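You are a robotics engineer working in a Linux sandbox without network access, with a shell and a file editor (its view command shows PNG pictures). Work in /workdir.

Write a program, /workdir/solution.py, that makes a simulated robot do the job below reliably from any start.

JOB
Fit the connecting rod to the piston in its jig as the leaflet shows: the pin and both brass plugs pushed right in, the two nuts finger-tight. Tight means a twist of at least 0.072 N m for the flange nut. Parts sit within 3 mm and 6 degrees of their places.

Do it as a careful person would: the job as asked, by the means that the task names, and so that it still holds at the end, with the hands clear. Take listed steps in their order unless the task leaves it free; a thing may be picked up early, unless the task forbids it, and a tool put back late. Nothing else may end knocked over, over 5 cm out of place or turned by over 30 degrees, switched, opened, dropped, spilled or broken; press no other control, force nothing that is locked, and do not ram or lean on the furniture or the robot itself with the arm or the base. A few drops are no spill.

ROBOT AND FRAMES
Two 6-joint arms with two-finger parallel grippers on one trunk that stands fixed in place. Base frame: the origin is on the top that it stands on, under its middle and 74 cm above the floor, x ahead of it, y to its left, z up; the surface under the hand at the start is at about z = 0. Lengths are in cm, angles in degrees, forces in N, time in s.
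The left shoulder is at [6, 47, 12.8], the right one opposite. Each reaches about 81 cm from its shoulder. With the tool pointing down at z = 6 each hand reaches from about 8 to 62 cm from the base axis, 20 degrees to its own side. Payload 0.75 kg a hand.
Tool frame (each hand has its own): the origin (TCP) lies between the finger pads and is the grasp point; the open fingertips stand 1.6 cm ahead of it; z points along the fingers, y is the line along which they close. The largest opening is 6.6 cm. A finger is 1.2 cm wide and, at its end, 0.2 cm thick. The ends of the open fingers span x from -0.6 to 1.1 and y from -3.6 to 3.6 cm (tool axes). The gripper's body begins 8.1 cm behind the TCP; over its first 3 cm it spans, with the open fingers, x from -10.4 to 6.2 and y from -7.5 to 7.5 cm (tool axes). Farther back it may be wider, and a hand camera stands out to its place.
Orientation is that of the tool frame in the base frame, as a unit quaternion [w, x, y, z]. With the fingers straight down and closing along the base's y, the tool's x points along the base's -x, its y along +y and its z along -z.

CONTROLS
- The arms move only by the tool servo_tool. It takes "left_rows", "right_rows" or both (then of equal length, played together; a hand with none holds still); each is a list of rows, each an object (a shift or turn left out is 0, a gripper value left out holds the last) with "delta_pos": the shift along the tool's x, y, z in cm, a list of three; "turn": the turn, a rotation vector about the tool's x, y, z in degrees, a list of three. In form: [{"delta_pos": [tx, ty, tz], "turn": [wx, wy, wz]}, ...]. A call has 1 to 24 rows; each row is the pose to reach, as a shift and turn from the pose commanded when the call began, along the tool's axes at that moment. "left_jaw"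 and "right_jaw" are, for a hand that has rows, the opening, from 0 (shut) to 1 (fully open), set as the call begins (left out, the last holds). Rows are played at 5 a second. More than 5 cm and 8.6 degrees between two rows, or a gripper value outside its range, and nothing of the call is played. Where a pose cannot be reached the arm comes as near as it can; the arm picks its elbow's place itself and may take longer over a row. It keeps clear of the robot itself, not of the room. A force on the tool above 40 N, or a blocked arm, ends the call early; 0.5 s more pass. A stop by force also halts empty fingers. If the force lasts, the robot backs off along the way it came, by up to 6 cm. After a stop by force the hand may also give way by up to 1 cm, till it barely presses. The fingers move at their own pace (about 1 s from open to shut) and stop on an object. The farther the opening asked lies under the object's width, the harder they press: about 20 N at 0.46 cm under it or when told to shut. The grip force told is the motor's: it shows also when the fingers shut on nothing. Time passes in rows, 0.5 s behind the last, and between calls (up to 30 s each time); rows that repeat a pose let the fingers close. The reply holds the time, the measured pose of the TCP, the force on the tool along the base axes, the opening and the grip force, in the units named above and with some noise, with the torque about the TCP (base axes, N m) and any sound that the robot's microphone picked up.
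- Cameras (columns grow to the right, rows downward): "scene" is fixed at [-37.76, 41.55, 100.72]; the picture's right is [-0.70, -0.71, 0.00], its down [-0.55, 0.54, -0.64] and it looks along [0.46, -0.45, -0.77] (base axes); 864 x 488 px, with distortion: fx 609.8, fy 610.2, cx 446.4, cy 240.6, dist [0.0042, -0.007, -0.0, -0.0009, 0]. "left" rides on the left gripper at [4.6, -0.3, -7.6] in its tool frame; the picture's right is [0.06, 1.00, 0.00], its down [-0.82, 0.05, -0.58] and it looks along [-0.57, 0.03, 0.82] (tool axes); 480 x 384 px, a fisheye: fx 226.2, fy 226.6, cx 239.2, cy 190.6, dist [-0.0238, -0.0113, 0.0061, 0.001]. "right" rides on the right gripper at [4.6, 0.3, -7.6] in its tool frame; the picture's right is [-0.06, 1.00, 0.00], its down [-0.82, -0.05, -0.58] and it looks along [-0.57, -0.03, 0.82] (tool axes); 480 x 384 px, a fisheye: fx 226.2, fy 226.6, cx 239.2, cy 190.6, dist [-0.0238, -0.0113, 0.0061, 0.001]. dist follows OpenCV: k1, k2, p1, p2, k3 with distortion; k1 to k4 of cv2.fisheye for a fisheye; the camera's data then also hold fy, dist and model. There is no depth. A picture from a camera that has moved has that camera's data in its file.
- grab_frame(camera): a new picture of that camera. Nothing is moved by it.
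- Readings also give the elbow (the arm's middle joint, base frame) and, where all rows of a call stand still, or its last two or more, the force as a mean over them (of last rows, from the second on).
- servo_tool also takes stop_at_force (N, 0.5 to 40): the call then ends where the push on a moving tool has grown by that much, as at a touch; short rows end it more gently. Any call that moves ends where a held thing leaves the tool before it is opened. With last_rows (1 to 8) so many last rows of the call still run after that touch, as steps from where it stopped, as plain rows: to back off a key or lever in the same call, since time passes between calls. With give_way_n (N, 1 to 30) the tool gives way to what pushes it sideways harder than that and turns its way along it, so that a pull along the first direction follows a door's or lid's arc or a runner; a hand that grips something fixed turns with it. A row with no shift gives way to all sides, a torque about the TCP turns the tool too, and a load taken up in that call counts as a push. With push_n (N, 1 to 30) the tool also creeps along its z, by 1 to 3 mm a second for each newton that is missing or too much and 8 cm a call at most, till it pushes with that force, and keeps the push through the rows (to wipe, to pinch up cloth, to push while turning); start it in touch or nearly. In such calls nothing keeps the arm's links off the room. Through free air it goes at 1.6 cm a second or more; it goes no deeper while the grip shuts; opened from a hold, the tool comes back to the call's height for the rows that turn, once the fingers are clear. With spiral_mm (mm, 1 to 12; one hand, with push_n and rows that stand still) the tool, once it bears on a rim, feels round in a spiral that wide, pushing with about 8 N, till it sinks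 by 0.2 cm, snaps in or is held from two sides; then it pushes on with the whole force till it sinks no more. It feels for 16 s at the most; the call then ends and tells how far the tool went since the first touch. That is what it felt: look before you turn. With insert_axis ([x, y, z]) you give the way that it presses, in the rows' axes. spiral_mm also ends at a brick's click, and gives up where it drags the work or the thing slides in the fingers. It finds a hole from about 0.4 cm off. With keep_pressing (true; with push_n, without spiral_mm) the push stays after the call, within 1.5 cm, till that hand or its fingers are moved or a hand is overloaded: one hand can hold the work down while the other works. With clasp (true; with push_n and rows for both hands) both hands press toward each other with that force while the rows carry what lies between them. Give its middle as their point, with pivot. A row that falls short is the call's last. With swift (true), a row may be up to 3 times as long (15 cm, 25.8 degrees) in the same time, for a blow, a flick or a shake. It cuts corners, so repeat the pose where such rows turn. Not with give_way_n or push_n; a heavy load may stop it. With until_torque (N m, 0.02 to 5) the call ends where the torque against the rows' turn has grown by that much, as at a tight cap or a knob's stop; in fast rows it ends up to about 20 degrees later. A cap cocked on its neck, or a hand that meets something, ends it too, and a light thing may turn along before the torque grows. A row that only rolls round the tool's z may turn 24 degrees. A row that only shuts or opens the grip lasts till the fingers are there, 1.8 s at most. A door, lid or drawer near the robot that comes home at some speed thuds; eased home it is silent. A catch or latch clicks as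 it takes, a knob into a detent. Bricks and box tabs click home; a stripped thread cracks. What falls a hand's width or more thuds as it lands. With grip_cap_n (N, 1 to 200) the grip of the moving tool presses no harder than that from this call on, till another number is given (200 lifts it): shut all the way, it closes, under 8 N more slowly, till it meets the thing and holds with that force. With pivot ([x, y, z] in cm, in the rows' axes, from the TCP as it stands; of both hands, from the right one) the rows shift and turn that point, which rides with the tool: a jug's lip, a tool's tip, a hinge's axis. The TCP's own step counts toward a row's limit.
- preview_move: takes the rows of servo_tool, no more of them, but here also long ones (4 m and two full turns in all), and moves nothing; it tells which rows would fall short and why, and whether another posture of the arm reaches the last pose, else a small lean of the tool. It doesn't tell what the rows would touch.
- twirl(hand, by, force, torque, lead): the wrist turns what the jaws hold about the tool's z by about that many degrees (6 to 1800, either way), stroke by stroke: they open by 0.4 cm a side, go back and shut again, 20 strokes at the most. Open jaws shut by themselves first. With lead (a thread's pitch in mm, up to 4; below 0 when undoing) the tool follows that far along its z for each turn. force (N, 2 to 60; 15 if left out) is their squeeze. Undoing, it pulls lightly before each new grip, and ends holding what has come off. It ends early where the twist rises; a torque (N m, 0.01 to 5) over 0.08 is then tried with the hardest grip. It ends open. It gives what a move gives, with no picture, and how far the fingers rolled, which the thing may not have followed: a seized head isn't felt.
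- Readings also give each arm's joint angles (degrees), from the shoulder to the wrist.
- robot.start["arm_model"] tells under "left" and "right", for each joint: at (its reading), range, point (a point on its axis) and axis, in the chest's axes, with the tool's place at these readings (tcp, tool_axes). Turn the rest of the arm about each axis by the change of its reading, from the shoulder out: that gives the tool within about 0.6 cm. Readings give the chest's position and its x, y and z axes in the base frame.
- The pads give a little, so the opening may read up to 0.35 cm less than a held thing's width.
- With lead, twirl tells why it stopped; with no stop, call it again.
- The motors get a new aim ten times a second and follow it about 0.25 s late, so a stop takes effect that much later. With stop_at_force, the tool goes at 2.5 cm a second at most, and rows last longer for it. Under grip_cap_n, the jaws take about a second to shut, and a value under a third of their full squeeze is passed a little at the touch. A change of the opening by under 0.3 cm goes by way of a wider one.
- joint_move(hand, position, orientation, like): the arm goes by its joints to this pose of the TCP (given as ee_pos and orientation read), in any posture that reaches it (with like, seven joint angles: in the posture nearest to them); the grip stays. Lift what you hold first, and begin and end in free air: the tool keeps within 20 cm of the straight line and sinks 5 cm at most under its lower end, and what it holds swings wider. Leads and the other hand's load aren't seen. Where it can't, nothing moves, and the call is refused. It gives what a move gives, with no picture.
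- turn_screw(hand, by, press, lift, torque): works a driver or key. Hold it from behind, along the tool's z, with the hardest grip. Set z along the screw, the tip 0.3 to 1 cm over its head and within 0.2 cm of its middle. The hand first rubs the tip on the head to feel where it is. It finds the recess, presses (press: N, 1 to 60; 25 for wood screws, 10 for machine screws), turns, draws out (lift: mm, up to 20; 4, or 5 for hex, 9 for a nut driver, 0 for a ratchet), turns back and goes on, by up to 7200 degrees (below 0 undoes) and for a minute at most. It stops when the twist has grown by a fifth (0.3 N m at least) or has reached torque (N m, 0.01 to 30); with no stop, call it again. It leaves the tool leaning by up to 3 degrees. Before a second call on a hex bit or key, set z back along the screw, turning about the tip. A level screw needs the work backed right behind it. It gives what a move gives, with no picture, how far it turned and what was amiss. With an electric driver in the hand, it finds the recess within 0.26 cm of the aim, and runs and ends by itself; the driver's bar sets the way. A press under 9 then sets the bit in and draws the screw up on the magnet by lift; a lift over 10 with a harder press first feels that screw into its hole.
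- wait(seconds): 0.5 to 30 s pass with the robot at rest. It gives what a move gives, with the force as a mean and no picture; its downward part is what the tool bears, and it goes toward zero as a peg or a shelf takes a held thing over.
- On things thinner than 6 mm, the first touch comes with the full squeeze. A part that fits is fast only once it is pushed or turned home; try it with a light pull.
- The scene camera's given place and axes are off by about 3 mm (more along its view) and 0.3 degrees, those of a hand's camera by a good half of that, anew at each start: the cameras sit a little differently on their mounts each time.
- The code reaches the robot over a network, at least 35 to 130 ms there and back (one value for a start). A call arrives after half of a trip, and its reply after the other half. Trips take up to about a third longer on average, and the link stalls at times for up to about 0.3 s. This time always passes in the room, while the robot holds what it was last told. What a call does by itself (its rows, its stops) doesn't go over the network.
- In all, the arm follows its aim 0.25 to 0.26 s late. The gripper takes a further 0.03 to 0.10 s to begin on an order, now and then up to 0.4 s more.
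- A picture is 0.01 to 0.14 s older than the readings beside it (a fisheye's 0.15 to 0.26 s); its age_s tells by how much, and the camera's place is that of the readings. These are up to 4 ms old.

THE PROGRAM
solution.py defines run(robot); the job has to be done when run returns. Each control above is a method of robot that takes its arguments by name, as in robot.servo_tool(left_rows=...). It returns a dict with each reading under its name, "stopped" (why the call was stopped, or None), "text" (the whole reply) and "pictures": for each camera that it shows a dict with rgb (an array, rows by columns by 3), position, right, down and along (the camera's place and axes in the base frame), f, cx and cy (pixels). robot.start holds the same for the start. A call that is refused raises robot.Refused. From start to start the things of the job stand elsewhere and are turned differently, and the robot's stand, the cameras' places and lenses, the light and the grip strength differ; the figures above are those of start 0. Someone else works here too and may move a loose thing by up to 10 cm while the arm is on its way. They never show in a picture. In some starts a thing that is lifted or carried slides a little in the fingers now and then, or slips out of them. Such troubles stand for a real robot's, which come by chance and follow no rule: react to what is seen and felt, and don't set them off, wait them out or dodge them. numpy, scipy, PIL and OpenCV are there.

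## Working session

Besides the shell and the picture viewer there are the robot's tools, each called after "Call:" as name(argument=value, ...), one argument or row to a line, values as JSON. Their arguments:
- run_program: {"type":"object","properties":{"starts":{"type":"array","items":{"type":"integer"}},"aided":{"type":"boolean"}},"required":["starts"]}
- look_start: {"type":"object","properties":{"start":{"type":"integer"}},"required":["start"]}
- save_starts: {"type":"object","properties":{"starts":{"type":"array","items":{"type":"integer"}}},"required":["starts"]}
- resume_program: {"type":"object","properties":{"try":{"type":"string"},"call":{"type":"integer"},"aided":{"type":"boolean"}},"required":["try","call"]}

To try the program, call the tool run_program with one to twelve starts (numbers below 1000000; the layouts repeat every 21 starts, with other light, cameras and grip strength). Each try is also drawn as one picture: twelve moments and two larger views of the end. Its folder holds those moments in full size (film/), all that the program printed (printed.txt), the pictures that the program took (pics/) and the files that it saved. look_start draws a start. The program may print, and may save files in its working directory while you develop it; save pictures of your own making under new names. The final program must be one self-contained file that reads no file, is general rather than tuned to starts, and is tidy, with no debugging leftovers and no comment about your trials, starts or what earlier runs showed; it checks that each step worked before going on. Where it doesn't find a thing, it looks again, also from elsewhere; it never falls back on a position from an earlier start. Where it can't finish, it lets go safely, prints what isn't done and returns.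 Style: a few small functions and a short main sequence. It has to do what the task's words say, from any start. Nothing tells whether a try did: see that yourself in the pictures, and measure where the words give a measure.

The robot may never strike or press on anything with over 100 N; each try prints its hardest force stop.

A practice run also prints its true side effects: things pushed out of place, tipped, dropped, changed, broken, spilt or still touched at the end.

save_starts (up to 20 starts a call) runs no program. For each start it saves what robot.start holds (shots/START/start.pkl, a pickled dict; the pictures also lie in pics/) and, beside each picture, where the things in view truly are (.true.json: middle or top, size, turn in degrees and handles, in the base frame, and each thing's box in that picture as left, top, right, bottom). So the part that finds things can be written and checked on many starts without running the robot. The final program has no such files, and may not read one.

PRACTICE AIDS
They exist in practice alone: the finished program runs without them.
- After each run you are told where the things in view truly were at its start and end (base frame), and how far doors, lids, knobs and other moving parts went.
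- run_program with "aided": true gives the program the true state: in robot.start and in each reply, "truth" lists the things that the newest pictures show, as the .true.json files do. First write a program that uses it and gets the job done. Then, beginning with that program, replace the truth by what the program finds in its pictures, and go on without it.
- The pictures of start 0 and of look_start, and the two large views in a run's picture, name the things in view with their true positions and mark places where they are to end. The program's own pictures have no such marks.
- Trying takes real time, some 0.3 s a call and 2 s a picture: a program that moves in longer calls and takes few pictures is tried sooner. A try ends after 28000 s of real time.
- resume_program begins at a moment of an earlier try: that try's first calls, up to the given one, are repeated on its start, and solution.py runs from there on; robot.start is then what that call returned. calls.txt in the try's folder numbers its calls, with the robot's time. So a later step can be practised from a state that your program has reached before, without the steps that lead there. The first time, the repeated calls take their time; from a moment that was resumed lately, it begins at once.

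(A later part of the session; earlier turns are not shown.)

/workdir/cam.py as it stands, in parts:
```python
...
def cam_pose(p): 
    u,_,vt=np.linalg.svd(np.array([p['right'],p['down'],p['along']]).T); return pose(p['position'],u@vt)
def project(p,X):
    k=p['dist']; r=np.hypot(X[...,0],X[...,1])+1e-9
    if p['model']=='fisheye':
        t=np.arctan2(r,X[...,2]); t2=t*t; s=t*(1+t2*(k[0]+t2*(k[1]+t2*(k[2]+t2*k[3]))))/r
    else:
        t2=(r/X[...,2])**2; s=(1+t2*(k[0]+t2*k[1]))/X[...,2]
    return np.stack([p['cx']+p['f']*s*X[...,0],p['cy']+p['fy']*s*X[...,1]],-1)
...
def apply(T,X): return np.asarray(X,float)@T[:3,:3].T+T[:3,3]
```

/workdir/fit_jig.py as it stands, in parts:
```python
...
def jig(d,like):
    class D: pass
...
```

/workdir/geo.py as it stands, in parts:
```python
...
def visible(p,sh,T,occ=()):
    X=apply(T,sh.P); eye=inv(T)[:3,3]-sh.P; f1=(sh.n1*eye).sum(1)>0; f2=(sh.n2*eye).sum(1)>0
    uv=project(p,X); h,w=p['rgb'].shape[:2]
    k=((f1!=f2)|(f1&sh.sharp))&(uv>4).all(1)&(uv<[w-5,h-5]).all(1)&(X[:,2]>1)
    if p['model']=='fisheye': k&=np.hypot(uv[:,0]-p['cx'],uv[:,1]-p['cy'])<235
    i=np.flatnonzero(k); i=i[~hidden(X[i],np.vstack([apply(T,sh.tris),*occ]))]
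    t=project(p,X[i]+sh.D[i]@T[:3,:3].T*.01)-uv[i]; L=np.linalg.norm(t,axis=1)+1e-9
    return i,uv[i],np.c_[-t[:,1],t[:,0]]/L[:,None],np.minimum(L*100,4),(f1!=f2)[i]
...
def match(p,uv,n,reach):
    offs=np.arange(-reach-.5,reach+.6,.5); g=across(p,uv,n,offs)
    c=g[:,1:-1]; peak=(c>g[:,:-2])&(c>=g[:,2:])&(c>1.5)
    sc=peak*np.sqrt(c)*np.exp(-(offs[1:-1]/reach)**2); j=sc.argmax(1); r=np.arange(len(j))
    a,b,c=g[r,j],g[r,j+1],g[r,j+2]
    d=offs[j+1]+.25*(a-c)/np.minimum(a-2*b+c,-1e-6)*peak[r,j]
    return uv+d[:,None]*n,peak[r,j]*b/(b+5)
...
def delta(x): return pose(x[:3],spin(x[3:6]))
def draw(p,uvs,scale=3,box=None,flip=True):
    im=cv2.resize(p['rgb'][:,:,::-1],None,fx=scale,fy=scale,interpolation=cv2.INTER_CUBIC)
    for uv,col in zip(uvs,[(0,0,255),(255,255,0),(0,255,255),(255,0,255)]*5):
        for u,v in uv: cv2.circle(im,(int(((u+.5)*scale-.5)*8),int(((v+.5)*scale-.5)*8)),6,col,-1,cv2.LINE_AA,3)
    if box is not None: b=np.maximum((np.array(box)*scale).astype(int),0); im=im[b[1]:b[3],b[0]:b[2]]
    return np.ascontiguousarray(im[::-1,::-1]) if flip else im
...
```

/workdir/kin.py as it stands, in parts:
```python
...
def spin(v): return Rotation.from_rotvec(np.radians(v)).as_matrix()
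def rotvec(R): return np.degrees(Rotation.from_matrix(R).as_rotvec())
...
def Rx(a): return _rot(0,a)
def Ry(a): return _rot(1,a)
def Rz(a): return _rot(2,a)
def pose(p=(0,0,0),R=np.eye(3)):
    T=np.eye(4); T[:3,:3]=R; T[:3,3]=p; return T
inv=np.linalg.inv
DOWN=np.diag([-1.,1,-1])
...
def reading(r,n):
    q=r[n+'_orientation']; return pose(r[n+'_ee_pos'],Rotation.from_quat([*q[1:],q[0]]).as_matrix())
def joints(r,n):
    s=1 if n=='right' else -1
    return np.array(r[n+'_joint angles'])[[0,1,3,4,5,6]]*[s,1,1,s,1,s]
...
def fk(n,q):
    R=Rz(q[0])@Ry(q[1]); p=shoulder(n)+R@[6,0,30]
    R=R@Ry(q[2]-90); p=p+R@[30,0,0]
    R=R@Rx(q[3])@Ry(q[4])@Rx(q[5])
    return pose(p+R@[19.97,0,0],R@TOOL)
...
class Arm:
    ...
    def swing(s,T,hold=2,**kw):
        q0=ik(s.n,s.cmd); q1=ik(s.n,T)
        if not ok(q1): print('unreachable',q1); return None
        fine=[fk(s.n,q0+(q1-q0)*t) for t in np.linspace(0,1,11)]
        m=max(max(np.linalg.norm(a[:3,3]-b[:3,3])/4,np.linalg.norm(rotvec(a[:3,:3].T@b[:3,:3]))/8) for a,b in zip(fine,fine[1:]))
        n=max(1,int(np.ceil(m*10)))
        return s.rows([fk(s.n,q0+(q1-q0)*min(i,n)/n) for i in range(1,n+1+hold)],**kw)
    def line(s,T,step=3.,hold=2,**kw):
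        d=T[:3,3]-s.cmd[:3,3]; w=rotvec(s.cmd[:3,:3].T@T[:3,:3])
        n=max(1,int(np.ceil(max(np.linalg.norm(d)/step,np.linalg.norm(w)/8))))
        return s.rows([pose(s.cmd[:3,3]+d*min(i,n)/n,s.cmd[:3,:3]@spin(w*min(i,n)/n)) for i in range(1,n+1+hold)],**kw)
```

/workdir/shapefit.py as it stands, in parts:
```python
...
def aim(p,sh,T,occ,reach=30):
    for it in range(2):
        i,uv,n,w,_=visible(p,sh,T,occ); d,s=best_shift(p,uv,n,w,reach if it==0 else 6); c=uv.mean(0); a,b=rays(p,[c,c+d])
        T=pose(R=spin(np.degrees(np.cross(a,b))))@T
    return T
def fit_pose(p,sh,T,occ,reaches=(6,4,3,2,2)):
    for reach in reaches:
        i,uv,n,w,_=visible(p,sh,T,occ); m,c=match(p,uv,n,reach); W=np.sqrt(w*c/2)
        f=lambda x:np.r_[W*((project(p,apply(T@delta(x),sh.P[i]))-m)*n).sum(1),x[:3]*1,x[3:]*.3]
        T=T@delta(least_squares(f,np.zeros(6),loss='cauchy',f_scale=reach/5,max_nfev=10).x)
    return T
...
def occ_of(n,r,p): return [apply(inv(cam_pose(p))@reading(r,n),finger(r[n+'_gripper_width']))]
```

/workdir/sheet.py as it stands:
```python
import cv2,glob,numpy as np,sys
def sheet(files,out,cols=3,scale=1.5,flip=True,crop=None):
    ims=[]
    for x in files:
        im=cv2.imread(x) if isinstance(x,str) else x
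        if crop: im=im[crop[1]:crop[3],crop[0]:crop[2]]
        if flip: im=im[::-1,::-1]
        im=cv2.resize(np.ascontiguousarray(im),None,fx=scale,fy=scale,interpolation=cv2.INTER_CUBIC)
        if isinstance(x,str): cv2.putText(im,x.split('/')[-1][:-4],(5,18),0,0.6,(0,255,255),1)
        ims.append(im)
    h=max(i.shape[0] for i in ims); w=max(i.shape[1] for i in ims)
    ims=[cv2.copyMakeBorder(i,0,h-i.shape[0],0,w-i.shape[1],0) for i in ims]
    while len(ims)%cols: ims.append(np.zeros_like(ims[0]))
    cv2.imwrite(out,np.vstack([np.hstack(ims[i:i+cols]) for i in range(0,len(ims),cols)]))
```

View /workdir/tmp/a.png

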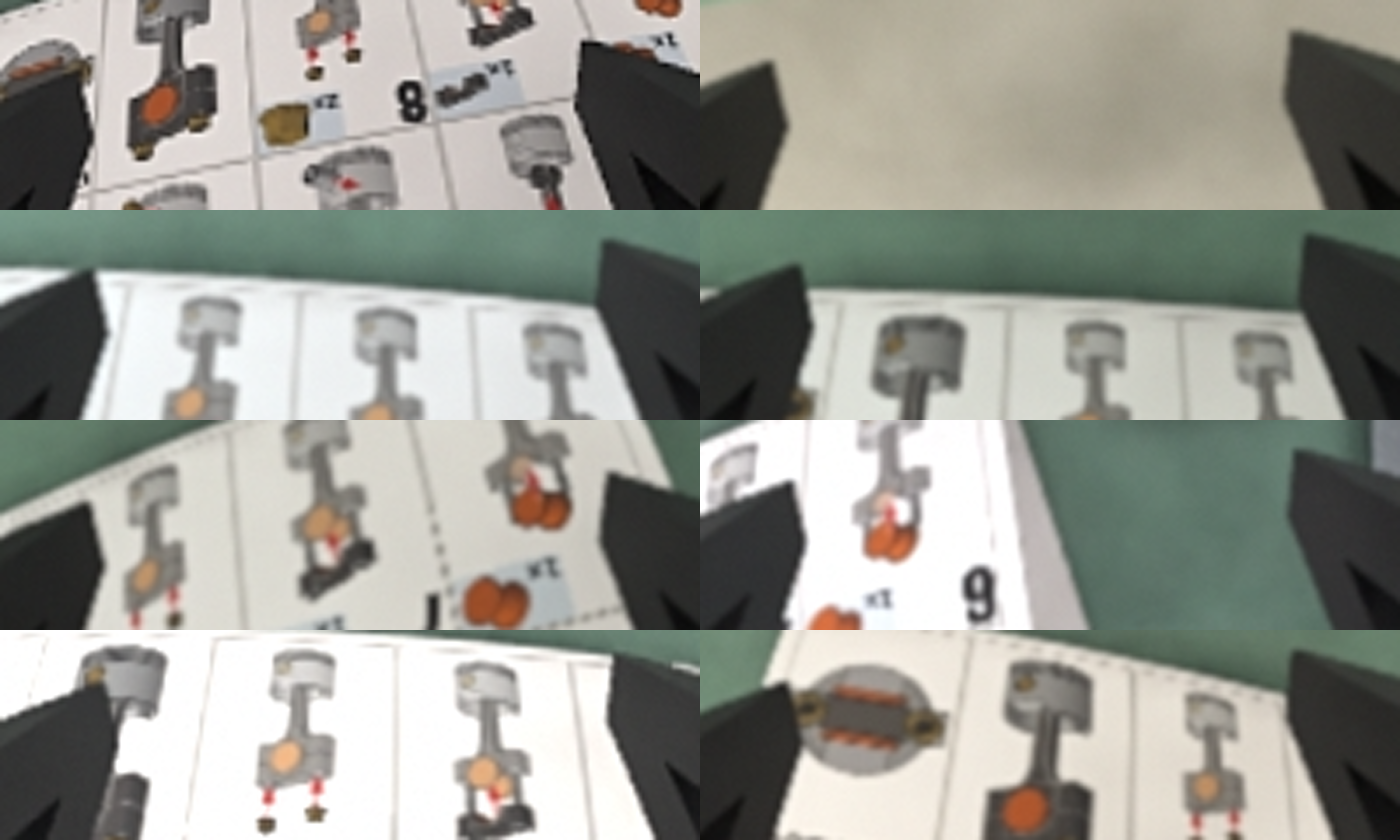

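```bash
cd /workdir; cat > an1.py <<'EOF'
from shapefit import *
from fit_jig import jig
par={'br': 0.82, 'bz': 7.2, 'bw': 1.4, 'boltr': 0.69, 'bolth': 1.69, 'bx': 5.5, 'by': 5.5, 'px': 0.7, 'py0': 3.16, 'py1': 4.3, 'hz0': 14.3, 'hx': 1.49, 'hy0': 3.07, 'hy1': 4.31, 'hz1': 15.1, 'wy': 3.55, 'hz2': 16.3, 'wx': 1.25, 'ri': 2.55, 'nz': 8.7, 'bi': 1.04, 'hw': 6.6, 'hl': 6.6, 'cr': 0.6, 'cupr': 3.39, 'cupz': 5.8,'ph':1}
sh=jig(par,None); J=pose([16,0,0],Rz(-90)); ALL={}
for s in (3,5,9):
    o=pickle.load(open(f'runs/009_start{s}/out.pkl','rb')); D=[]
    for n,r,g,cmd,tag in o:
        if g is None: continue
        p=g['pictures'][n]; T=inv(cam_pose(p))@J; occ=occ_of(n,r,p)
        T=fit_pose(p,sh,aim(p,sh,T,occ),occ,(8,6,4,3,2,2)); C=J@inv(T)
        i,uv,nn,w,_=visible(p,sh,T,occ); m,c=match(p,uv,nn,2)
        D.append((tag,ik(n,reading(r,n)),C,cam_pose(p),reading(r,n),ik(n,cmd)))
        if s!=9: print(s,tag,joints(r,n),C[:3,3]-p['position'],rotvec(C[:3,:3]@cam_pose(p)[:3,:3].T),round((c*w).sum()/w.sum(),2),(inv(reading(r,n))@cam_pose(p))[:3,3])
    ALL[s]=D
pickle.dump(ALL,open('tmp/an1.pkl','wb'))
o=pickle.load(open(f'runs/009_start3/out.pkl','rb'))
for j in range(6):
    L=[(ik(n,cmd),joints(r,n)) for n,r,g,cmd,tag in o if tag==f'step{j}']
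    print(j,np.array([c[j]-L[-1][0][j] for c,m in L]),'\n ',np.array([m[j]-L[-1][0][j] for c,m in L]), np.ptp([m for c,m in L],axis=0))
EOF
python3 an1.py
```

```text
3 view [ 71.1  -9.6  96.5   4.2  79.2 -18.8] [-0.77  0.02  0.26] [ 2.69  1.49 -0.53] 0.7 [ 4.59  0.17 -7.58]
3 view [82.7  5.9 80.3 -2.7 89.4 22.3] [-0.7   0.11  0.25] [ 2.22  1.79 -0.36] 0.7 [ 4.53  0.23 -7.63]
3 view [ 68.3  13.9  69.    3.8  95.1 -61. ] [-0.43 -0.02  0.1 ] [ 2.61  1.8  -0.1 ] 0.7 [ 4.67  0.17 -7.59]
3 view [ 70.6  29.6  43.   -0.7 107.6 -99.2] [-0.39 -0.03  0.11] [2.2  1.95 0.05] 0.71 [ 4.77  0.2  -7.62]
3 view [ 47.9  -3.9  94.9  23.5  81.8 -74.7] [-0.41  0.01  0.19] [ 2.92  0.86 -0.72] 0.71 [ 4.64  0.12 -7.62]
3 view [ 68.1 -14.8 119.3  14.1  48.6 -29. ] [-0.6   0.23  0.35] [ 2.51  1.31 -1.16] 0.66 [ 4.59  0.18 -7.6 ]
3 view [ 88.5 -25.4 103.7  -7.1  83.4  17.9] [-0.79  0.22  0.36] [1.8  2.04 0.1 ] 0.68 [ 4.56  0.21 -7.58]
3 view [ 98.1  13.5  60.7 -11.  103.9  75.1] [-0.75  0.11  0.38] [1.47 1.85 0.19] 0.65 [ 4.5   0.33 -7.6 ]
3 view [ 76.3   9.9  82.    0.4  83.7 -13.8] [-0.6   0.11  0.19] [ 2.44  1.86 -0.51] 0.68 [ 4.61  0.16 -7.62]
3 back01 [ 76.1   9.9  82.    0.5  83.7 -14. ] [-0.59  0.09  0.19] [ 2.43  1.82 -0.5 ] 0.69 [ 4.59  0.2  -7.6 ]
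3 back0-1 [ 76.    9.9  82.    0.6  83.6 -14. ] [-0.59  0.09  0.19] [ 2.45  1.82 -0.45] 0.69 [ 4.59  0.17 -7.63]
3 back11 [ 76.    9.9  82.1   0.7  83.8 -14. ] [-0.59  0.05  0.19] [ 2.55  1.84 -0.51] 0.68 [ 4.6   0.17 -7.61]
3 back1-1 [ 76.    8.7  82.1   0.6  83.9 -14. ] [-0.63  0.06  0.2 ] [ 2.47  1.78 -0.53] 0.69 [ 4.54  0.15 -7.63]
3 back21 [ 76.    8.9  82.8   0.6  83.8 -14. ] [-0.58  0.06  0.17] [ 2.51  1.84 -0.44] 0.69 [ 4.58  0.17 -7.61]
3 back2-1 [ 76.    9.   81.8   0.6  83.8 -14. ] [-0.58  0.05  0.18] [ 2.52  1.85 -0.44] 0.69 [ 4.57  0.18 -7.63]
3 back31 [ 76.    9.1  82.    0.8  83.9 -14. ] [-0.64  0.11  0.23] [ 2.42  1.81 -0.6 ] 0.68 [ 4.58  0.18 -7.59]
3 back3-1 [ 76.    9.1  82.    0.6  83.9 -14. ] [-0.63  0.07  0.19] [ 2.49  1.79 -0.52] 0.69 [ 4.58  0.16 -7.63]
3 back41 [ 76.    9.1  82.    0.7  84.2 -13.9] [-0.6   0.06  0.2 ] [ 2.48  1.83 -0.47] 0.68 [ 4.57  0.17 -7.61]
3 back4-1 [ 76.    9.2  82.    0.6  83.6 -13.9] [-0.64  0.09  0.21] [ 2.43  1.8  -0.46] 0.7 [ 4.59  0.15 -7.59]
3 back51 [ 76.    9.2  82.    0.7  83.8 -13.8] [-0.58  0.06  0.19] [ 2.46  1.84 -0.37] 0.71 [ 4.56  0.19 -7.6 ]
3 back5-1 [ 76.    9.2  82.    0.7  84.  -14.5] [-0.61  0.1   0.2 ] [ 2.43  1.82 -0.52] 0.69 [ 4.59  0.17 -7.63]
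3 jaw [ 76.1   9.4  81.9   0.5  84.  -14.2] [-0.64  0.05  0.19] [ 2.52  1.82 -0.57] 0.75 [ 4.56  0.18 -7.61]
3 jaw [ 76.1   9.4  81.9   0.6  83.8 -14.2] [-0.62  0.02  0.16] [ 2.61  1.85 -0.53] 0.78 [ 4.55  0.15 -7.62]
3 jaw [ 76.1   9.4  82.    0.6  83.7 -14.2] [-0.59  0.02  0.17] [ 2.57  1.84 -0.48] 0.78 [ 4.56  0.16 -7.61]
5 view [ 70.7  -9.5  96.5   4.4  79.4 -19. ] [0.02 0.01 0.06] [ 1.15 -0.44  2.03] 0.69 [ 4.58  0.34 -7.6 ]
5 view [82.3  6.2 80.  -2.5 89.7 21.9] [ 0.02 -0.01  0.  ] [0.91 0.15 2.22] 0.68 [ 4.59  0.38 -7.62]
5 view [ 68.6  13.9  69.1   3.9  94.9 -61. ] [0.06 0.16 0.06] [1.44 0.02 2.03] 0.68 [ 4.55  0.28 -7.62]
5 view [ 70.3  30.1  42.1  -0.3 108.  -99.1] [-0.04  0.35  0.06] [0.83 0.25 2.29] 0.71 [ 4.57  0.2  -7.62]
5 view [ 47.9  -4.1  95.   23.6  82.  -74.5] [0.2  0.12 0.1 ] [ 1.45 -1.    1.63] 0.68 [ 4.55  0.27 -7.55]
5 view [ 68.1 -14.4 119.   13.9  48.6 -28.9] [ 0.09 -0.14  0.06] [ 1.22 -1.1   1.45] 0.66 [ 4.54  0.31 -7.56]
5 view [ 88.3 -25.3 103.5  -6.9  83.5  17.8] [-0.06  0.14  0.09] [ 0.52 -0.33  2.35] 0.67 [ 4.56  0.39 -7.6 ]
5 view [ 98.   13.2  61.2 -10.9 103.5  75.2] [-0.26 -0.07 -0.04] [0.57 0.02 2.38] 0.63 [ 4.67  0.41 -7.64]
5 view [ 76.3  10.4  81.4   0.4  84.2 -13.6] [ 0.09 -0.01  0.01] [1.17 0.13 2.15] 0.67 [ 4.53  0.35 -7.61]
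5 back01 [ 76.5  10.3  81.5   0.3  84.1 -13.6] [ 0.07  0.02 -0.  ] [1.08 0.15 2.11] 0.68 [ 4.56  0.34 -7.63]
5 back0-1 [ 76.   10.2  81.5   0.5  84.4 -13.7] [ 0.12 -0.01 -0.01] [1.17 0.14 2.23] 0.68 [ 4.53  0.36 -7.62]
5 back11 [ 76.   10.5  81.7   0.6  84.  -13.9] [0.06 0.   0.01] [1.13 0.12 2.06] 0.67 [ 4.54  0.34 -7.6 ]
5 back1-1 [ 76.    9.   82.    0.6  83.7 -13.9] [ 0.07 -0.   -0.  ] [1.16 0.09 2.1 ] 0.67 [ 4.54  0.35 -7.61]
5 back21 [ 76.    9.2  82.4   0.7  83.9 -13.9] [ 0.08 -0.04 -0.02] [1.17 0.17 2.12] 0.68 [ 4.55  0.35 -7.62]
5 back2-1 [ 76.    9.3  81.5   0.5  84.1 -13.9] [ 0.13 -0.02  0.02] [1.19 0.12 2.22] 0.68 [ 4.57  0.35 -7.6 ]
5 back31 [ 76.1   9.4  81.6   1.   84.1 -13.9] [0.09 0.01 0.01] [1.17 0.09 2.1 ] 0.66 [ 4.56  0.37 -7.59]
5 back3-1 [ 76.1   9.4  81.6   0.4  84.3 -13.9] [0.05 0.01 0.01] [1.14 0.09 2.1 ] 0.67 [ 4.58  0.31 -7.61]
5 back41 [ 76.1   9.4  81.9   0.6  83.9 -13.9] [0.07 0.03 0.03] [1.09 0.1  2.1 ] 0.68 [ 4.55  0.35 -7.62]
5 back4-1 [ 76.1   9.4  81.9   0.5  83.9 -13.9] [ 0.08 -0.    0.  ] [1.19 0.14 2.06] 0.68 [ 4.54  0.34 -7.59]
5 back51 [ 76.1   9.4  82.    0.6  84.1 -13.8] [ 0.09  0.02 -0.  ] [1.11 0.09 2.15] 0.69 [ 4.58  0.34 -7.62]
5 back5-1 [ 76.1   9.4  82.    0.6  84.1 -14.5] [ 0.08 -0.04  0.02] [1.2  0.13 2.13] 0.67 [ 4.56  0.32 -7.58]
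5 jaw [ 76.    9.5  81.8   0.6  84.2 -14.1] [0.06 0.07 0.  ] [1.01 0.09 2.08] 0.76 [ 4.56  0.33 -7.62]
5 jaw [ 76.    9.5  81.9   0.6  83.8 -14.1] [ 0.07 -0.01 -0.02] [1.19 0.08 2.11] 0.76 [ 4.55  0.32 -7.62]
5 jaw [ 76.    9.5  81.9   0.6  84.  -14.1] [ 0.08 -0.04  0.03] [1.22 0.12 2.17] 0.78 [ 4.54  0.32 -7.58]
0 [ 0.2  0.4  0.6  0.8  1.2  1.6  2.4  3.2  2.4  1.6  1.2  0.8  0.4  0.  -0.4 -0.8  0. ] 
  [ 0.21  0.41  0.61  0.71  1.31  1.71  2.51  3.31  2.81  2.11  1.81  1.31  1.11  0.41  0.21 -0.29  0.11] [3.6 0.1 0.2 0.4 0.3 0.4]
1 [ 0.2  0.4  0.6  0.8  1.2  1.6  2.4  3.2  2.4  1.6  1.2  0.8  0.4  0.  -0.4 -0.8  0. ] 
  [0.12 0.22 0.22 0.32 1.02 1.12 1.92 2.92 2.92 2.52 2.22 1.92 1.42 1.02 0.72 0.12 0.02] [0.1 2.9 0.1 0.3 0.5 0. ]
2 [ 0.2  0.4  0.6  0.8  1.2  1.6  2.4  3.2  2.4  1.6  1.2  0.8  0.4  0.  -0.4 -0.8  0. ] 
  [ 0.03  0.13  0.13  0.43  0.93  1.63  2.03  2.53  2.53  1.93  1.43  1.23  0.93  0.63 -0.07 -0.27 -0.27] [0.1 0.  2.8 0.2 0.6 0. ]
3 [ 0.2  0.4  0.6  0.8  1.2  1.6  2.4  3.2  2.4  1.6  1.2  0.8  0.4  0.  -0.4 -0.8  0. ] 
  [-0.33 -0.33 -0.33 -0.03  0.27  0.67  1.67  2.47  2.17  1.17  0.77  0.47 -0.03 -0.33 -0.93 -1.13 -0.83] [0.  0.  0.2 3.6 0.4 0.1]
4 [ 0.2  0.4  0.6  0.8  1.2  1.6  2.4  3.2  2.4  1.6  1.2  0.8  0.4  0.  -0.4 -0.8  0. ] 
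  [ 0.3  0.3  0.8  0.8  1.3  1.7  2.2  3.   2.6  1.8  1.3  1.3  0.5 -0.1 -0.1 -0.4 -0. ] [0.  0.1 0.  0.3 3.4 0.1]
5 [ 0.2  0.4  0.6  0.8  1.2  1.6  2.4  3.2  2.4  1.6  1.2  0.8  0.4  0.  -0.4 -0.8  0. ] 
  [0.28 0.28 0.48 0.48 1.38 1.38 2.28 2.98 2.68 2.38 1.68 1.68 0.98 0.68 0.58 0.08 0.08] [0.1 0.  0.1 0.4 0.5 2.9]
```

```bash
cd /workdir; ls -l --time-style=full-iso runs/009_start*/out.pkl runs/009_start*/solution.py | cut -c30-; cat > an2.py <<'EOF'
from shapefit import *
A=pickle.load(open('tmp/an1.pkl','rb'))
M0=pose([4.6,.3,-7.6],spin([-26.87,-28.5,90.25]))
def lever(q):
    s=np.sin;c=np.cos;r=np.radians
    up=6*c(r(q[1]))+30*s(r(q[1])); fo=30*c(r(q[1]+q[2]-90))
    T=fk('right',q); h=Rz(-q[0])@T[:3,2]; 
    Rf=Rz(q[0])@Ry(q[1]+q[2]-90); g=np.cross(T[:3,2],[0,0,-1])
    return np.array([up/30,fo/30,h[0],g@Rf[:,0],g@(Rf@Rx(q[3]))[:,1]])
def model(x,q,kind):
    dq=x[:6].copy()
    if kind>=1:
        l=lever(q); dq[1]+=x[12]*(l[0]*1+l[1]*.6+l[2]*.12); dq[2]+=x[13]*(l[1]+l[2]*.2); dq[3]+=x[14]*l[3]; dq[4]+=x[15]*l[4]
    T=fk('right',q+dq)@M0@delta(x[6:12])
    if kind>=2: T=delta(x[16:22])@T
    return T
for s,D in A.items():
  for kind in (0,1,2):
    def f(x):
        R=[]
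        for tag,q,C,Cg,T,cmd in D[:10]:
            E=inv(model(x,q,kind))@C; R+=[*(E[:3,3]/.04),*(rotvec(E[:3,:3])/.1)]
        return np.r_[R,x[:6]/2,x[6:9]/.15,x[9:12]/.3,x[12:16]/1.5,x[16:19]/.3,x[19:22]/.3]
    r=least_squares(f,np.zeros(22)); e=r.fun[:60].reshape(10,6)*[.04,.04,.04,.1,.1,.1]
    print(s,kind,r.x[:[12,16,22][kind]],'rms',np.sqrt((e**2).mean(0)))
EOF
python3 an2.py
```

```text
8509 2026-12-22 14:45:22.883644678 +0000 runs/009_start3/out.pkl
1324 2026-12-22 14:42:26.569665133 +0000 runs/009_start3/solution.py
8340 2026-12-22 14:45:14.987645033 +0000 runs/009_start5/out.pkl
1324 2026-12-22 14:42:25.209207723 +0000 runs/009_start5/solution.py
8397 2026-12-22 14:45:38.547643975 +0000 runs/009_start9/out.pkl
1324 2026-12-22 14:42:25.233010345 +0000 runs/009_start9/solution.py
3 0 [-0.15 -0.21 -0.33  2.12 -0.92  0.35  0.18 -0.16 -0.13 -0.5  -0.01 -0.07] rms [0.05 0.08 0.06 0.1  0.1  0.14]
3 1 [-0.15 -0.27  0.82  2.13 -0.91  0.36  0.18 -0.16 -0.11 -0.55 -0.01 -0.07  0.04 -1.12  0.58  0.22] rms [0.05 0.08 0.05 0.11 0.11 0.12]
3 2 [-0.31  0.27  0.23  1.89 -0.88 -0.25  0.02 -0.1  -0.13 -0.5   0.02 -0.   -0.21 -1.02 -0.05  0.03 -0.45 -0.1  -0.03 -0.06  0.31 -0.38] rms [0.04 0.05 0.04 0.1  0.1  0.08]
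5 0 [ 0.15  0.03  0.23  0.43 -1.09 -1.92  0.02  0.05 -0.25 -0.23 -0.01 -0.07] rms [0.05 0.06 0.05 0.12 0.11 0.11]
5 1 [ 0.16  0.21  2.16  0.43 -1.19 -1.91  0.02  0.07 -0.28 -0.22  0.   -0.06 -0.21 -1.83 -0.02  0.05] rms [0.05 0.06 0.04 0.11 0.11 0.11]
5 2 [-0.1   0.41  0.69  0.55 -1.23 -2.31 -0.08  0.04 -0.21 -0.27  0.09  0.03 -0.3  -0.59 -0.2   0.04 -0.16 -0.15 -0.04 -0.21 -0.13 -0.15] rms [0.03 0.04 0.04 0.11 0.12 0.09]
9 0 [-0.3  -0.4   0.09  0.41 -0.23  2.25  0.02  0.03 -0.24 -0.18  0.23  0.21] rms [0.04 0.07 0.04 0.12 0.13 0.07]
9 1 [-0.31 -0.57 -2.    0.42 -0.09  2.25  0.03  0.   -0.19 -0.25  0.22  0.21  0.21  1.96  0.4   0.06] rms [0.04 0.07 0.04 0.1  0.12 0.08]
9 2 [-0.09 -0.8  -0.21  0.14 -0.2   2.37  0.05 -0.05 -0.2  -0.25  0.13  0.14  0.19  0.44  0.4   0.11 -0.06  0.11  0.11 -0.01  0.36 -0.04] rms [0.03 0.04 0.02 0.08 0.11 0.08]
```

```bash
cd /workdir; python3 -c "
from shapefit import *
o=pickle.load(open('runs/009_start9/out.pkl','rb'))
ims=[]
for n,r,g,cmd,tag in [o[0]]+o[-3:]:
    p=dict(g['pictures'][n]); w=r[n+'_gripper_width']; print(w); M=pose([4.6,.3,-7.6],spin([-26.87,-28.5,90.25]))
    p['rgb']=(255*(p['rgb']/255.)**.55).astype(np.uint8)
    P=[[x,s*w/2,z] for s in(1,-1) for x,z in[(.6,1.6),(-.6,1.6),(.6,0),(-.6,0),(0,0)]]
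    ims.append(draw(p,[project(p,apply(inv(M),P))],2.6,[70,110,410,384],False))
sheet(ims,'tmp/a.png',2,1,False)
"
```

```text
6.59
4.0
1.99
0.0
```

View /workdir/tmp/a.png

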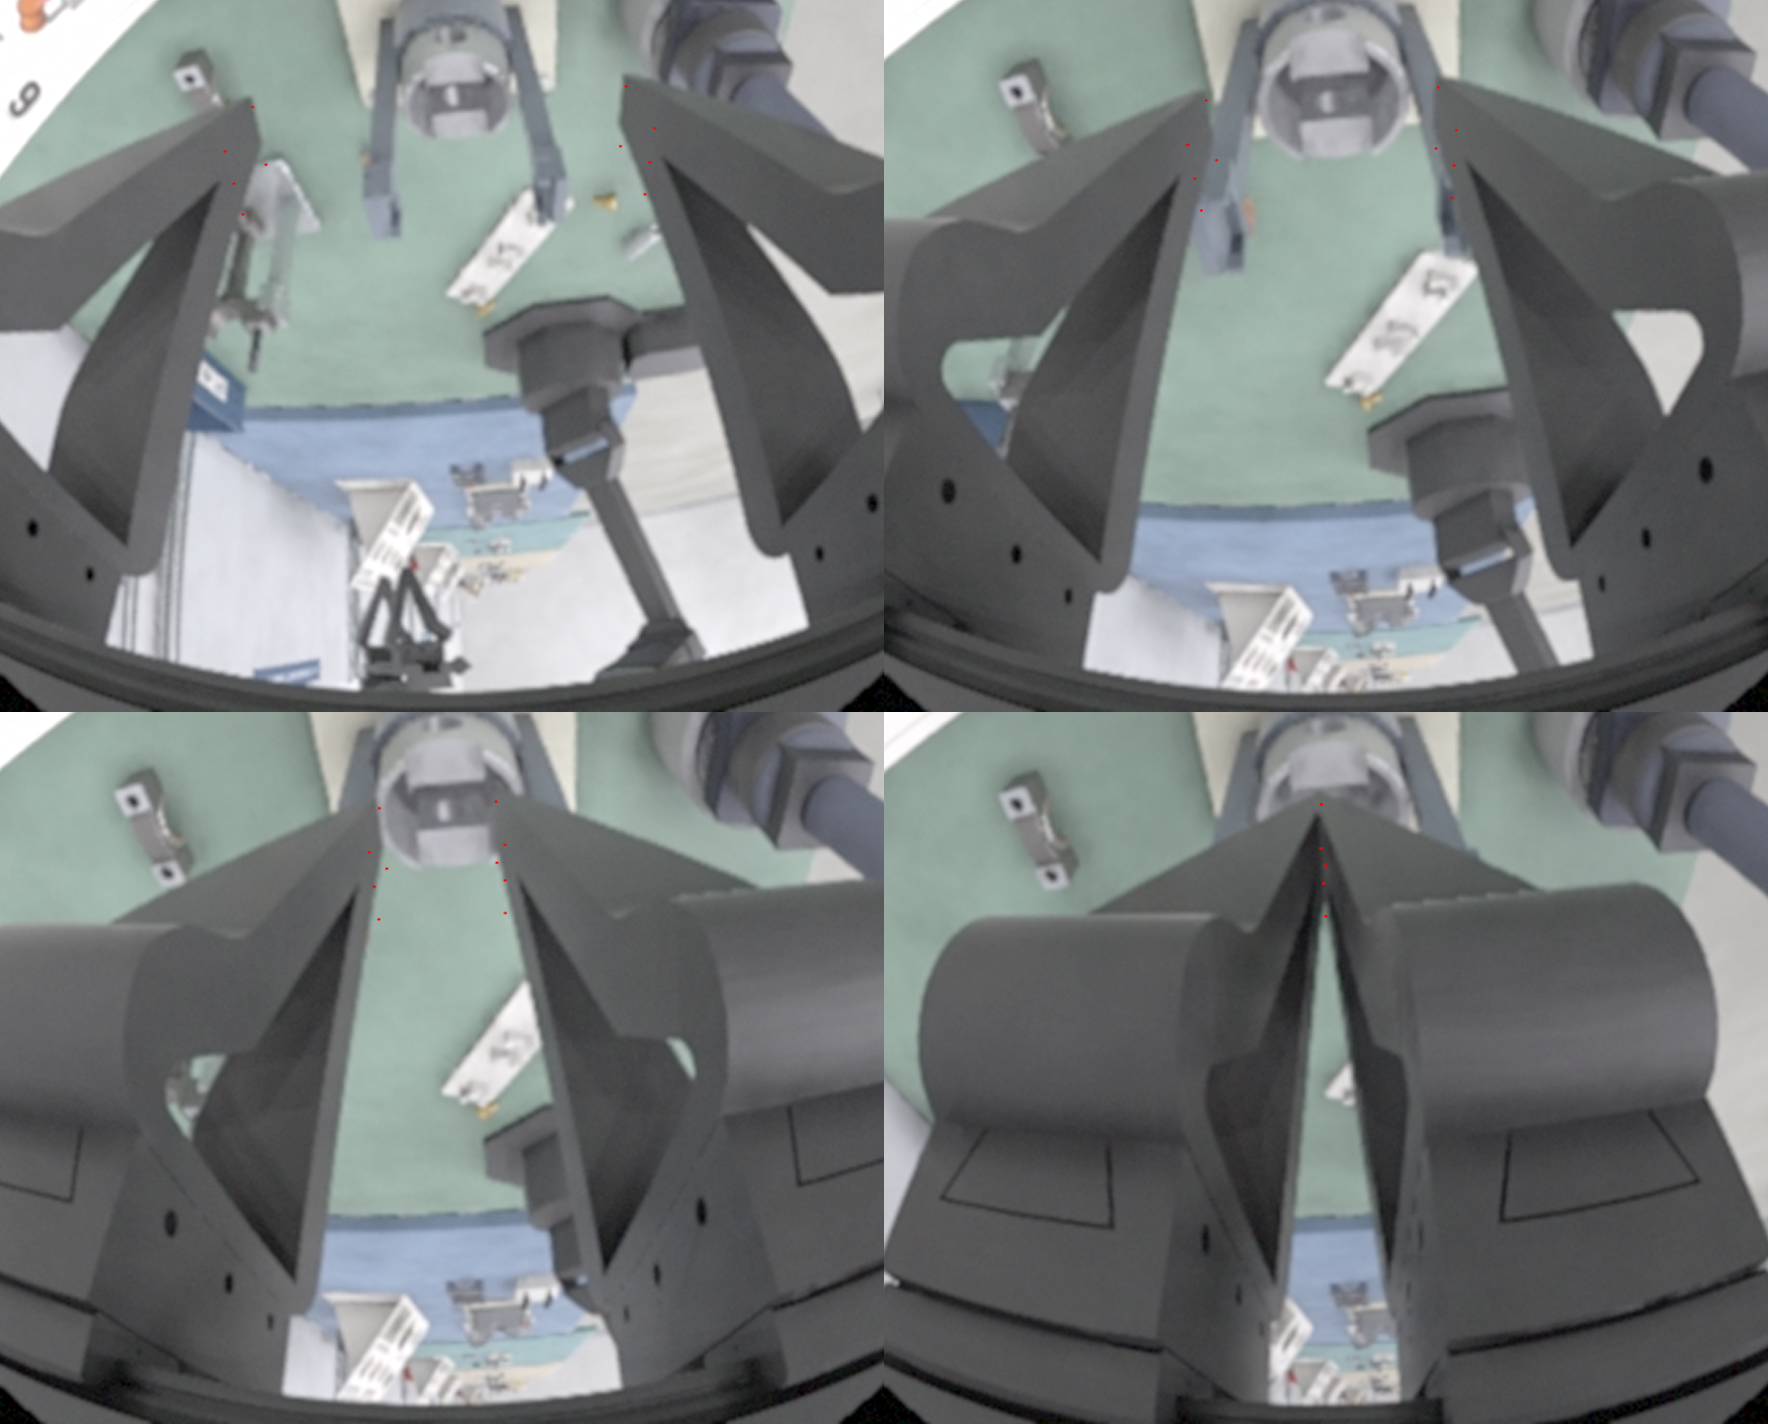

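```bash
cd /workdir; cat > solution.py <<'EOF'
import sys; sys.path.insert(0,'/workdir')
from kin import *
import pickle
CAM=np.array([4.6,0,-7.6]); 
def view(T,az,el,dist,off=17):
    R=Rz(az)@Ry(-(90-el)+off)@DOWN; d=Rz(az)@np.array([np.cos(np.radians(el)),0,-np.sin(np.radians(el))])
    return pose(np.array(T)-d*dist-R@CAM,R)
def run(robot):
    out=[]
    L=Arm(robot,'left'); a=Arm(robot,'right')
    def shot(a,tag):
        g=robot.grab_frame(camera=a.n); out.append((a.n,L.last if tag!='own' else a.last,g,a.cmd,tag))
    a.swing(pose([18,-25,30],Rz(90)@DOWN))
    a.swing(view([24,10,27],90,8,23,40))
    for yaw in (0,-45,-90,-180):
        L.swing(pose([24,10,22],Rz(yaw)@DOWN),jaw=.3,hold=5); shot(a,'other')
    a.swing(pose([25,-25,22],Rz(0)@DOWN));L.swing(pose([32,30,16],Rz(-60)@DOWN))
    for jaw in (1,.75,.5,.3,.15):
        for h in (a,L): h.line(h.cmd,hold=6,jaw=jaw); shot(h,'own')
    pickle.dump(out,open('out.pkl','wb'))
EOF
```

```text
(no output)
```

Call:
run_program(
  starts=[0],
)

```text
start 0: the program ran to its end; ended at 51 s after 32 calls; force stops 0; side effects: none; picture: runs/010_start0/film.png
truly, at the start (base frame, cm): connecting rod middle [30.3, 6.1, 9.0], turned -74.0 degrees; gudgeon pin middle [2.8, 20.1, 0.8], turned -11.0 degrees; pin plug middle [9.9, 5.4, 0.7], turned 93.0 degrees; pin plug middle [11.5, 32.6, 0.7], turned 94.0 degrees; rod shell middle [17.4, 7.5, 0.8], turned 124.0 degrees; setting mandrel middle [17.0, -35.0, 1.7], turned -5.0 degrees; rod cap middle [13.5, -19.4, 1.1], turned -42.0 degrees; flange nut middle [2.8, -18.1, 0.5], turned 156.0 degrees; flange nut middle [20.1, -43.4, 0.5], turned -81.0 degrees; leaflet middle [41.9, -36.0, 13.3], turned -82.0 degrees; mandrel holder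 middle [22.1, -32.6, 1.1], turned -72.0 degrees; nut holder middle [9.0, -34.0, 0.9], turned -90.0 degrees; blue bench bin middle [59.0, 42.0, 3.8], turned -87.0 degrees; pin holder middle [15.6, 21.7, 1.1], turned -73.0 degrees; piston middle [16.0, -5.0, 7.1], turned -90.0 degrees
truly, at the end (base frame, cm): connecting rod middle [30.3, 6.1, 9.0], turned -74.0 degrees; gudgeon pin middle [2.8, 20.1, 0.8], turned -11.0 degrees; pin plug middle [9.9, 5.4, 0.7], turned 93.0 degrees; pin plug middle [11.5, 32.6, 0.7], turned 94.0 degrees; rod shell middle [17.4, 7.5, 0.8], turned 124.0 degrees; setting mandrel middle [17.0, -35.0, 1.7], turned -5.0 degrees; rod cap middle [13.5, -19.4, 1.1], turned -42.0 degrees; flange nut middle [2.8, -18.1, 0.5], turned 156.0 degrees; flange nut middle [20.1, -43.4, 0.5], turned -81.0 degrees; mandrel holder middle [22.1, -32.6, 1.1], turned -72.0 degrees; leaflet middle [41.9, -36.0, 13.3], turned -82.0 degrees; pin holder middle [15.6, 21.7, 1.1], turned -73.0 degrees; piston middle [16.0, -5.0, 7.1], turned -90.0 degrees; rod holder middle [30.3, 6.1, 6.1], turned -74.0 degrees; nut holder middle [9.0, -34.0, 0.9], turned -90.0 degrees; blue bench bin middle [59.0, 42.0, 3.8], turned -87.0 degrees
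```

```bash
cd /workdir; python3 -c "
from shapefit import *
o=pickle.load(open('runs/010_start0/out.pkl','rb'))
ims=[]
# orthographic resampling on a tool plane through the finger, 1 cm grid
for k,(ax,off) in zip(range(4),[(0,1),(0,1),(1,0),(0,-1)]):
    n,r,g,cmd,tag=o[k]; p=g['pictures'][n]; T=inv(cam_pose(p))@reading(r,'left')
    a,z=np.meshgrid(np.arange(-12,10,.04),np.arange(-18,5,.04))
    X=np.stack([a,0*a+off,z] if ax==0 else [0*a,a,z],-1)
    if k==1: X=np.stack([a*.707,a*.707,z],-1)
    im=cv2.remap((255*(p['rgb'][:,:,::-1]/255.)**.6).astype(np.uint8),project(p,apply(T,X)).astype(np.float32),None,cv2.INTER_CUBIC)
    for i in range(-12,10,2):
        for j in range(-18,5,2): cv2.circle(im,(int((i+12)/.04),int((j+18)/.04)),3 if i==0 and j==0 else 1,(0,0,255),-1)
    ims.append(im)
sheet(ims,'tmp/a.png',4,.9,False)
"
```

```text
(no output)
```

View /workdir/tmp/a.png

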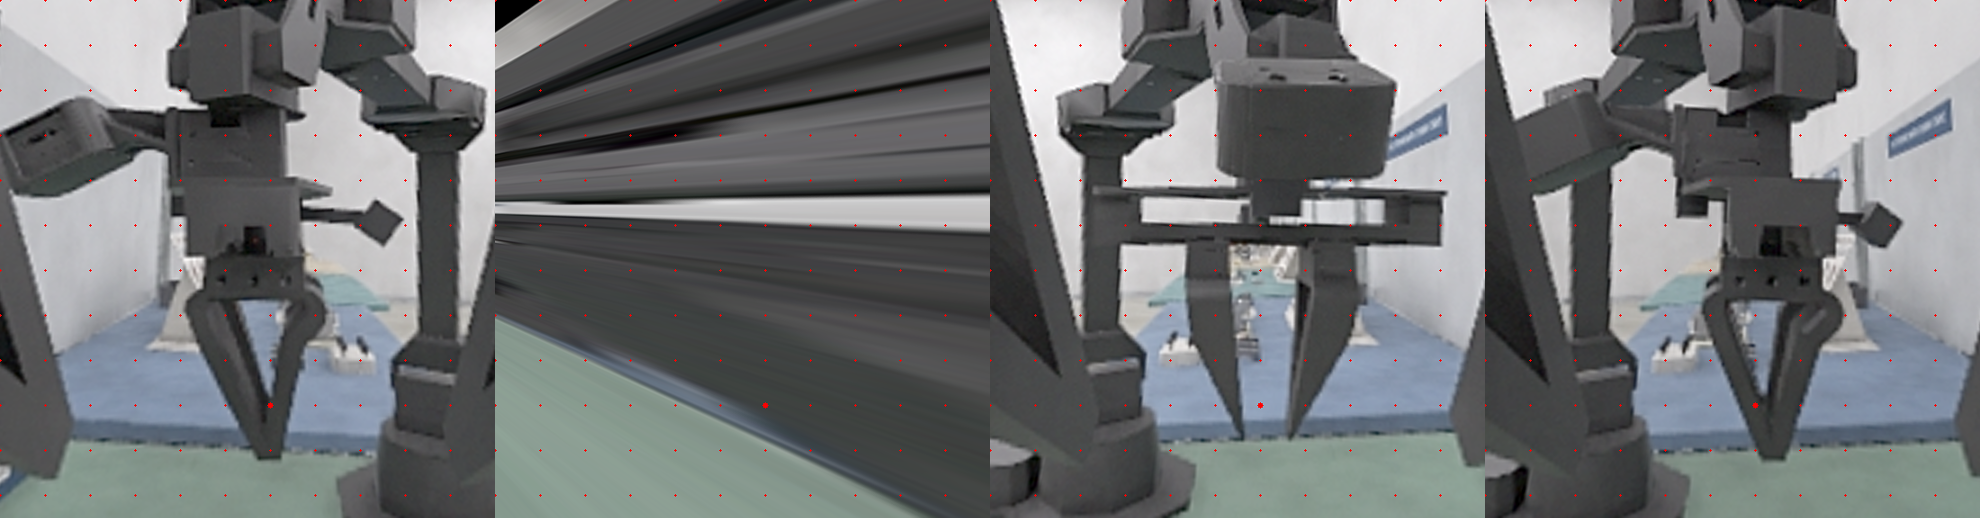

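```bash
cd /workdir; cat > fit_finger.py <<'EOF'
from shapefit import *
def mount(n,x=np.zeros(6)):
    M=pose([4.6,.3,-7.6],spin([-26.87,-28.5,90.25])) if n=='right' else pose([4.6,-.3,-7.6],spin([-28.05,-26.51,83.67]))
    return pose(M[:3,3]+x[:3],spin(x[3:])@M[:3,:3])
def outline(s,gap):
    xa,xb,t,xa2,xb2,yi,yo=s
    c=np.array([[xa2,yi,-4],[xa,0,1.6],[xb,0,1.6],[xb,t,1.6],[xb2,yo,-4]])
    P=[];D=[]
    for (a,b),ts in zip([(0,1),(1,2),(3,4)],[np.linspace(0.02,.95,24),np.linspace(.15,.85,10),np.linspace(.03,.6,16)]):
        P+=[c[a]+(c[b]-c[a])*t for t in ts]; D+=[c[b]-c[a]]*len(ts)
    P=np.array(P)+[0,gap/2,0]; D=np.array(D); return np.vstack([P,P*[1,-1,1]]),np.vstack([D,D*[1,-1,1]])
G=[]
for s in list(range(20))+[21,22,26,35,42,56]:
    d=pickle.load(open(f'shots/{s}/start.pkl','rb'))
    for n in('left','right'): G.append((n,[(d['pictures'][n],d[n+'_gripper_width'])]))
o=pickle.load(open('runs/010_start0/out.pkl','rb'))
for n in('left','right'): G.append((n,[(g['pictures'][n],r[n+'_gripper_width']) for m,r,g,c,tag in o if tag=='own' and m==n]))
for s in(3,5,9):
    o=pickle.load(open(f'runs/009_start{s}/out.pkl','rb')); G.append(('right',[(g['pictures'][m],r[m+'_gripper_width']) for m,r,g,c,tag in [o[0],o[-3],o[-2]]]))
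S=np.array([-.55,.6,.2,-2.4,2.4,.4,2.3]); X=np.zeros((len(G),6))
def pts(n,p,gap,S,x):
    P,D=outline(S,gap); T=inv(mount(n,x)); uv=project(p,apply(T,P)); t=project(p,apply(T,P+D*1e-3))-uv; t/=np.linalg.norm(t,axis=1,keepdims=True); return uv,np.c_[-t[:,1],t[:,0]]
for reach in(12,8,6,4,3,2,2):
    M=[[ (lambda uv,nn:(nn,*match(p,uv,nn,reach)))(*pts(n,p,gap,S,X[k])) for p,gap in L] for k,(n,L) in enumerate(G)]
    def res(k,S,x): n,L=G[k]; return np.concatenate([np.sqrt(c)*((pts(n,p,gap,S,x)[0]-m)*nn).sum(1) for (p,gap),(nn,m,c) in zip(L,M[k])])
    N=7+6*len(G)
    for it in range(3):
        H=np.diag(np.r_[np.full(7,1.),np.tile([1/.15**2]*3+[1/.2**2]*3,len(G))]); g=H@np.r_[np.zeros(7),X.ravel()]; al=[]
        for k in range(len(G)):
            r=res(k,S,X[k]); J=np.array([(res(k,S+e[:7],X[k]+e[7:])-r)/1e-4 for e in np.eye(13)*1e-4]).T; w=1/(1+(r/(reach/4))**2); i=np.r_[0:7,7+6*k:13+6*k]
            H[np.ix_(i,i)]+=J.T@(J*w[:,None]); g[i]+=J.T@(w*r); al.append(r)
        d=-np.linalg.solve(H,g); S+=d[:7]; X+=d[7:].reshape(-1,6)
    print(reach,S,np.median(abs(np.concatenate(al))))
print(X[0:52:2].mean(0),X[0:52:2].std(0),X[1:52:2].mean(0),X[1:52:2].std(0)); print(X[[0,1,52,53,7,54,11,55,19,56]])
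ims=[draw(p,[pts(G[k][0],p,gap,S,X[k])[0]],2.2,[90,110,390,330],False) for k in(53,) for p,gap in G[k][1][::2]]
sheet(ims,'tmp/a.png',3,1,False)
EOF
python3 fit_finger.py
```

```text
12 [-0.16  0.84  0.1  -2.25  1.94  0.56  2.93] 0.32825752968859134
8 [-0.17  0.8   0.23 -2.18  1.94  0.55  2.57] 0.10337396803869461
6 [-0.17  0.8   0.22 -2.17  1.93  0.55  2.62] 0.09402535558634628
4 [-0.17  0.8   0.22 -2.17  1.93  0.55  2.63] 0.0925069181460251
3 [-0.17  0.8   0.22 -2.17  1.93  0.55  2.63] 0.09248276760081348
2 [-0.17  0.8   0.22 -2.17  1.92  0.55  2.63] 0.09103075203359201
2 [-0.17  0.8   0.22 -2.17  1.92  0.55  2.63] 0.0911867934937522
[ 0.03  0.07 -0.04 -0.08  0.   -0.07] [0.11 0.1  0.15 0.05 0.03 0.07] [-0.03  0.02  0.04  0.01 -0.01  0.04] [0.11 0.09 0.16 0.07 0.03 0.07]
[[-0.2   0.1   0.05 -0.07  0.04 -0.07]
 [ 0.18  0.22 -0.06 -0.16 -0.02  0.1 ]
 [-0.21  0.09  0.03 -0.14  0.15 -0.12]
 [ 0.17  0.21 -0.07 -0.22  0.09  0.11]
 [ 0.01 -0.02  0.02  0.02 -0.06  0.05]
 [ 0.01 -0.03 -0.    0.05 -0.04  0.05]
 [-0.04 -0.09 -0.09 -0.02 -0.    0.14]
 [-0.03 -0.09 -0.12  0.    0.02  0.12]
 [ 0.06  0.04 -0.12 -0.09  0.01  0.18]
 [ 0.05  0.03 -0.14 -0.11  0.04  0.13]]
```

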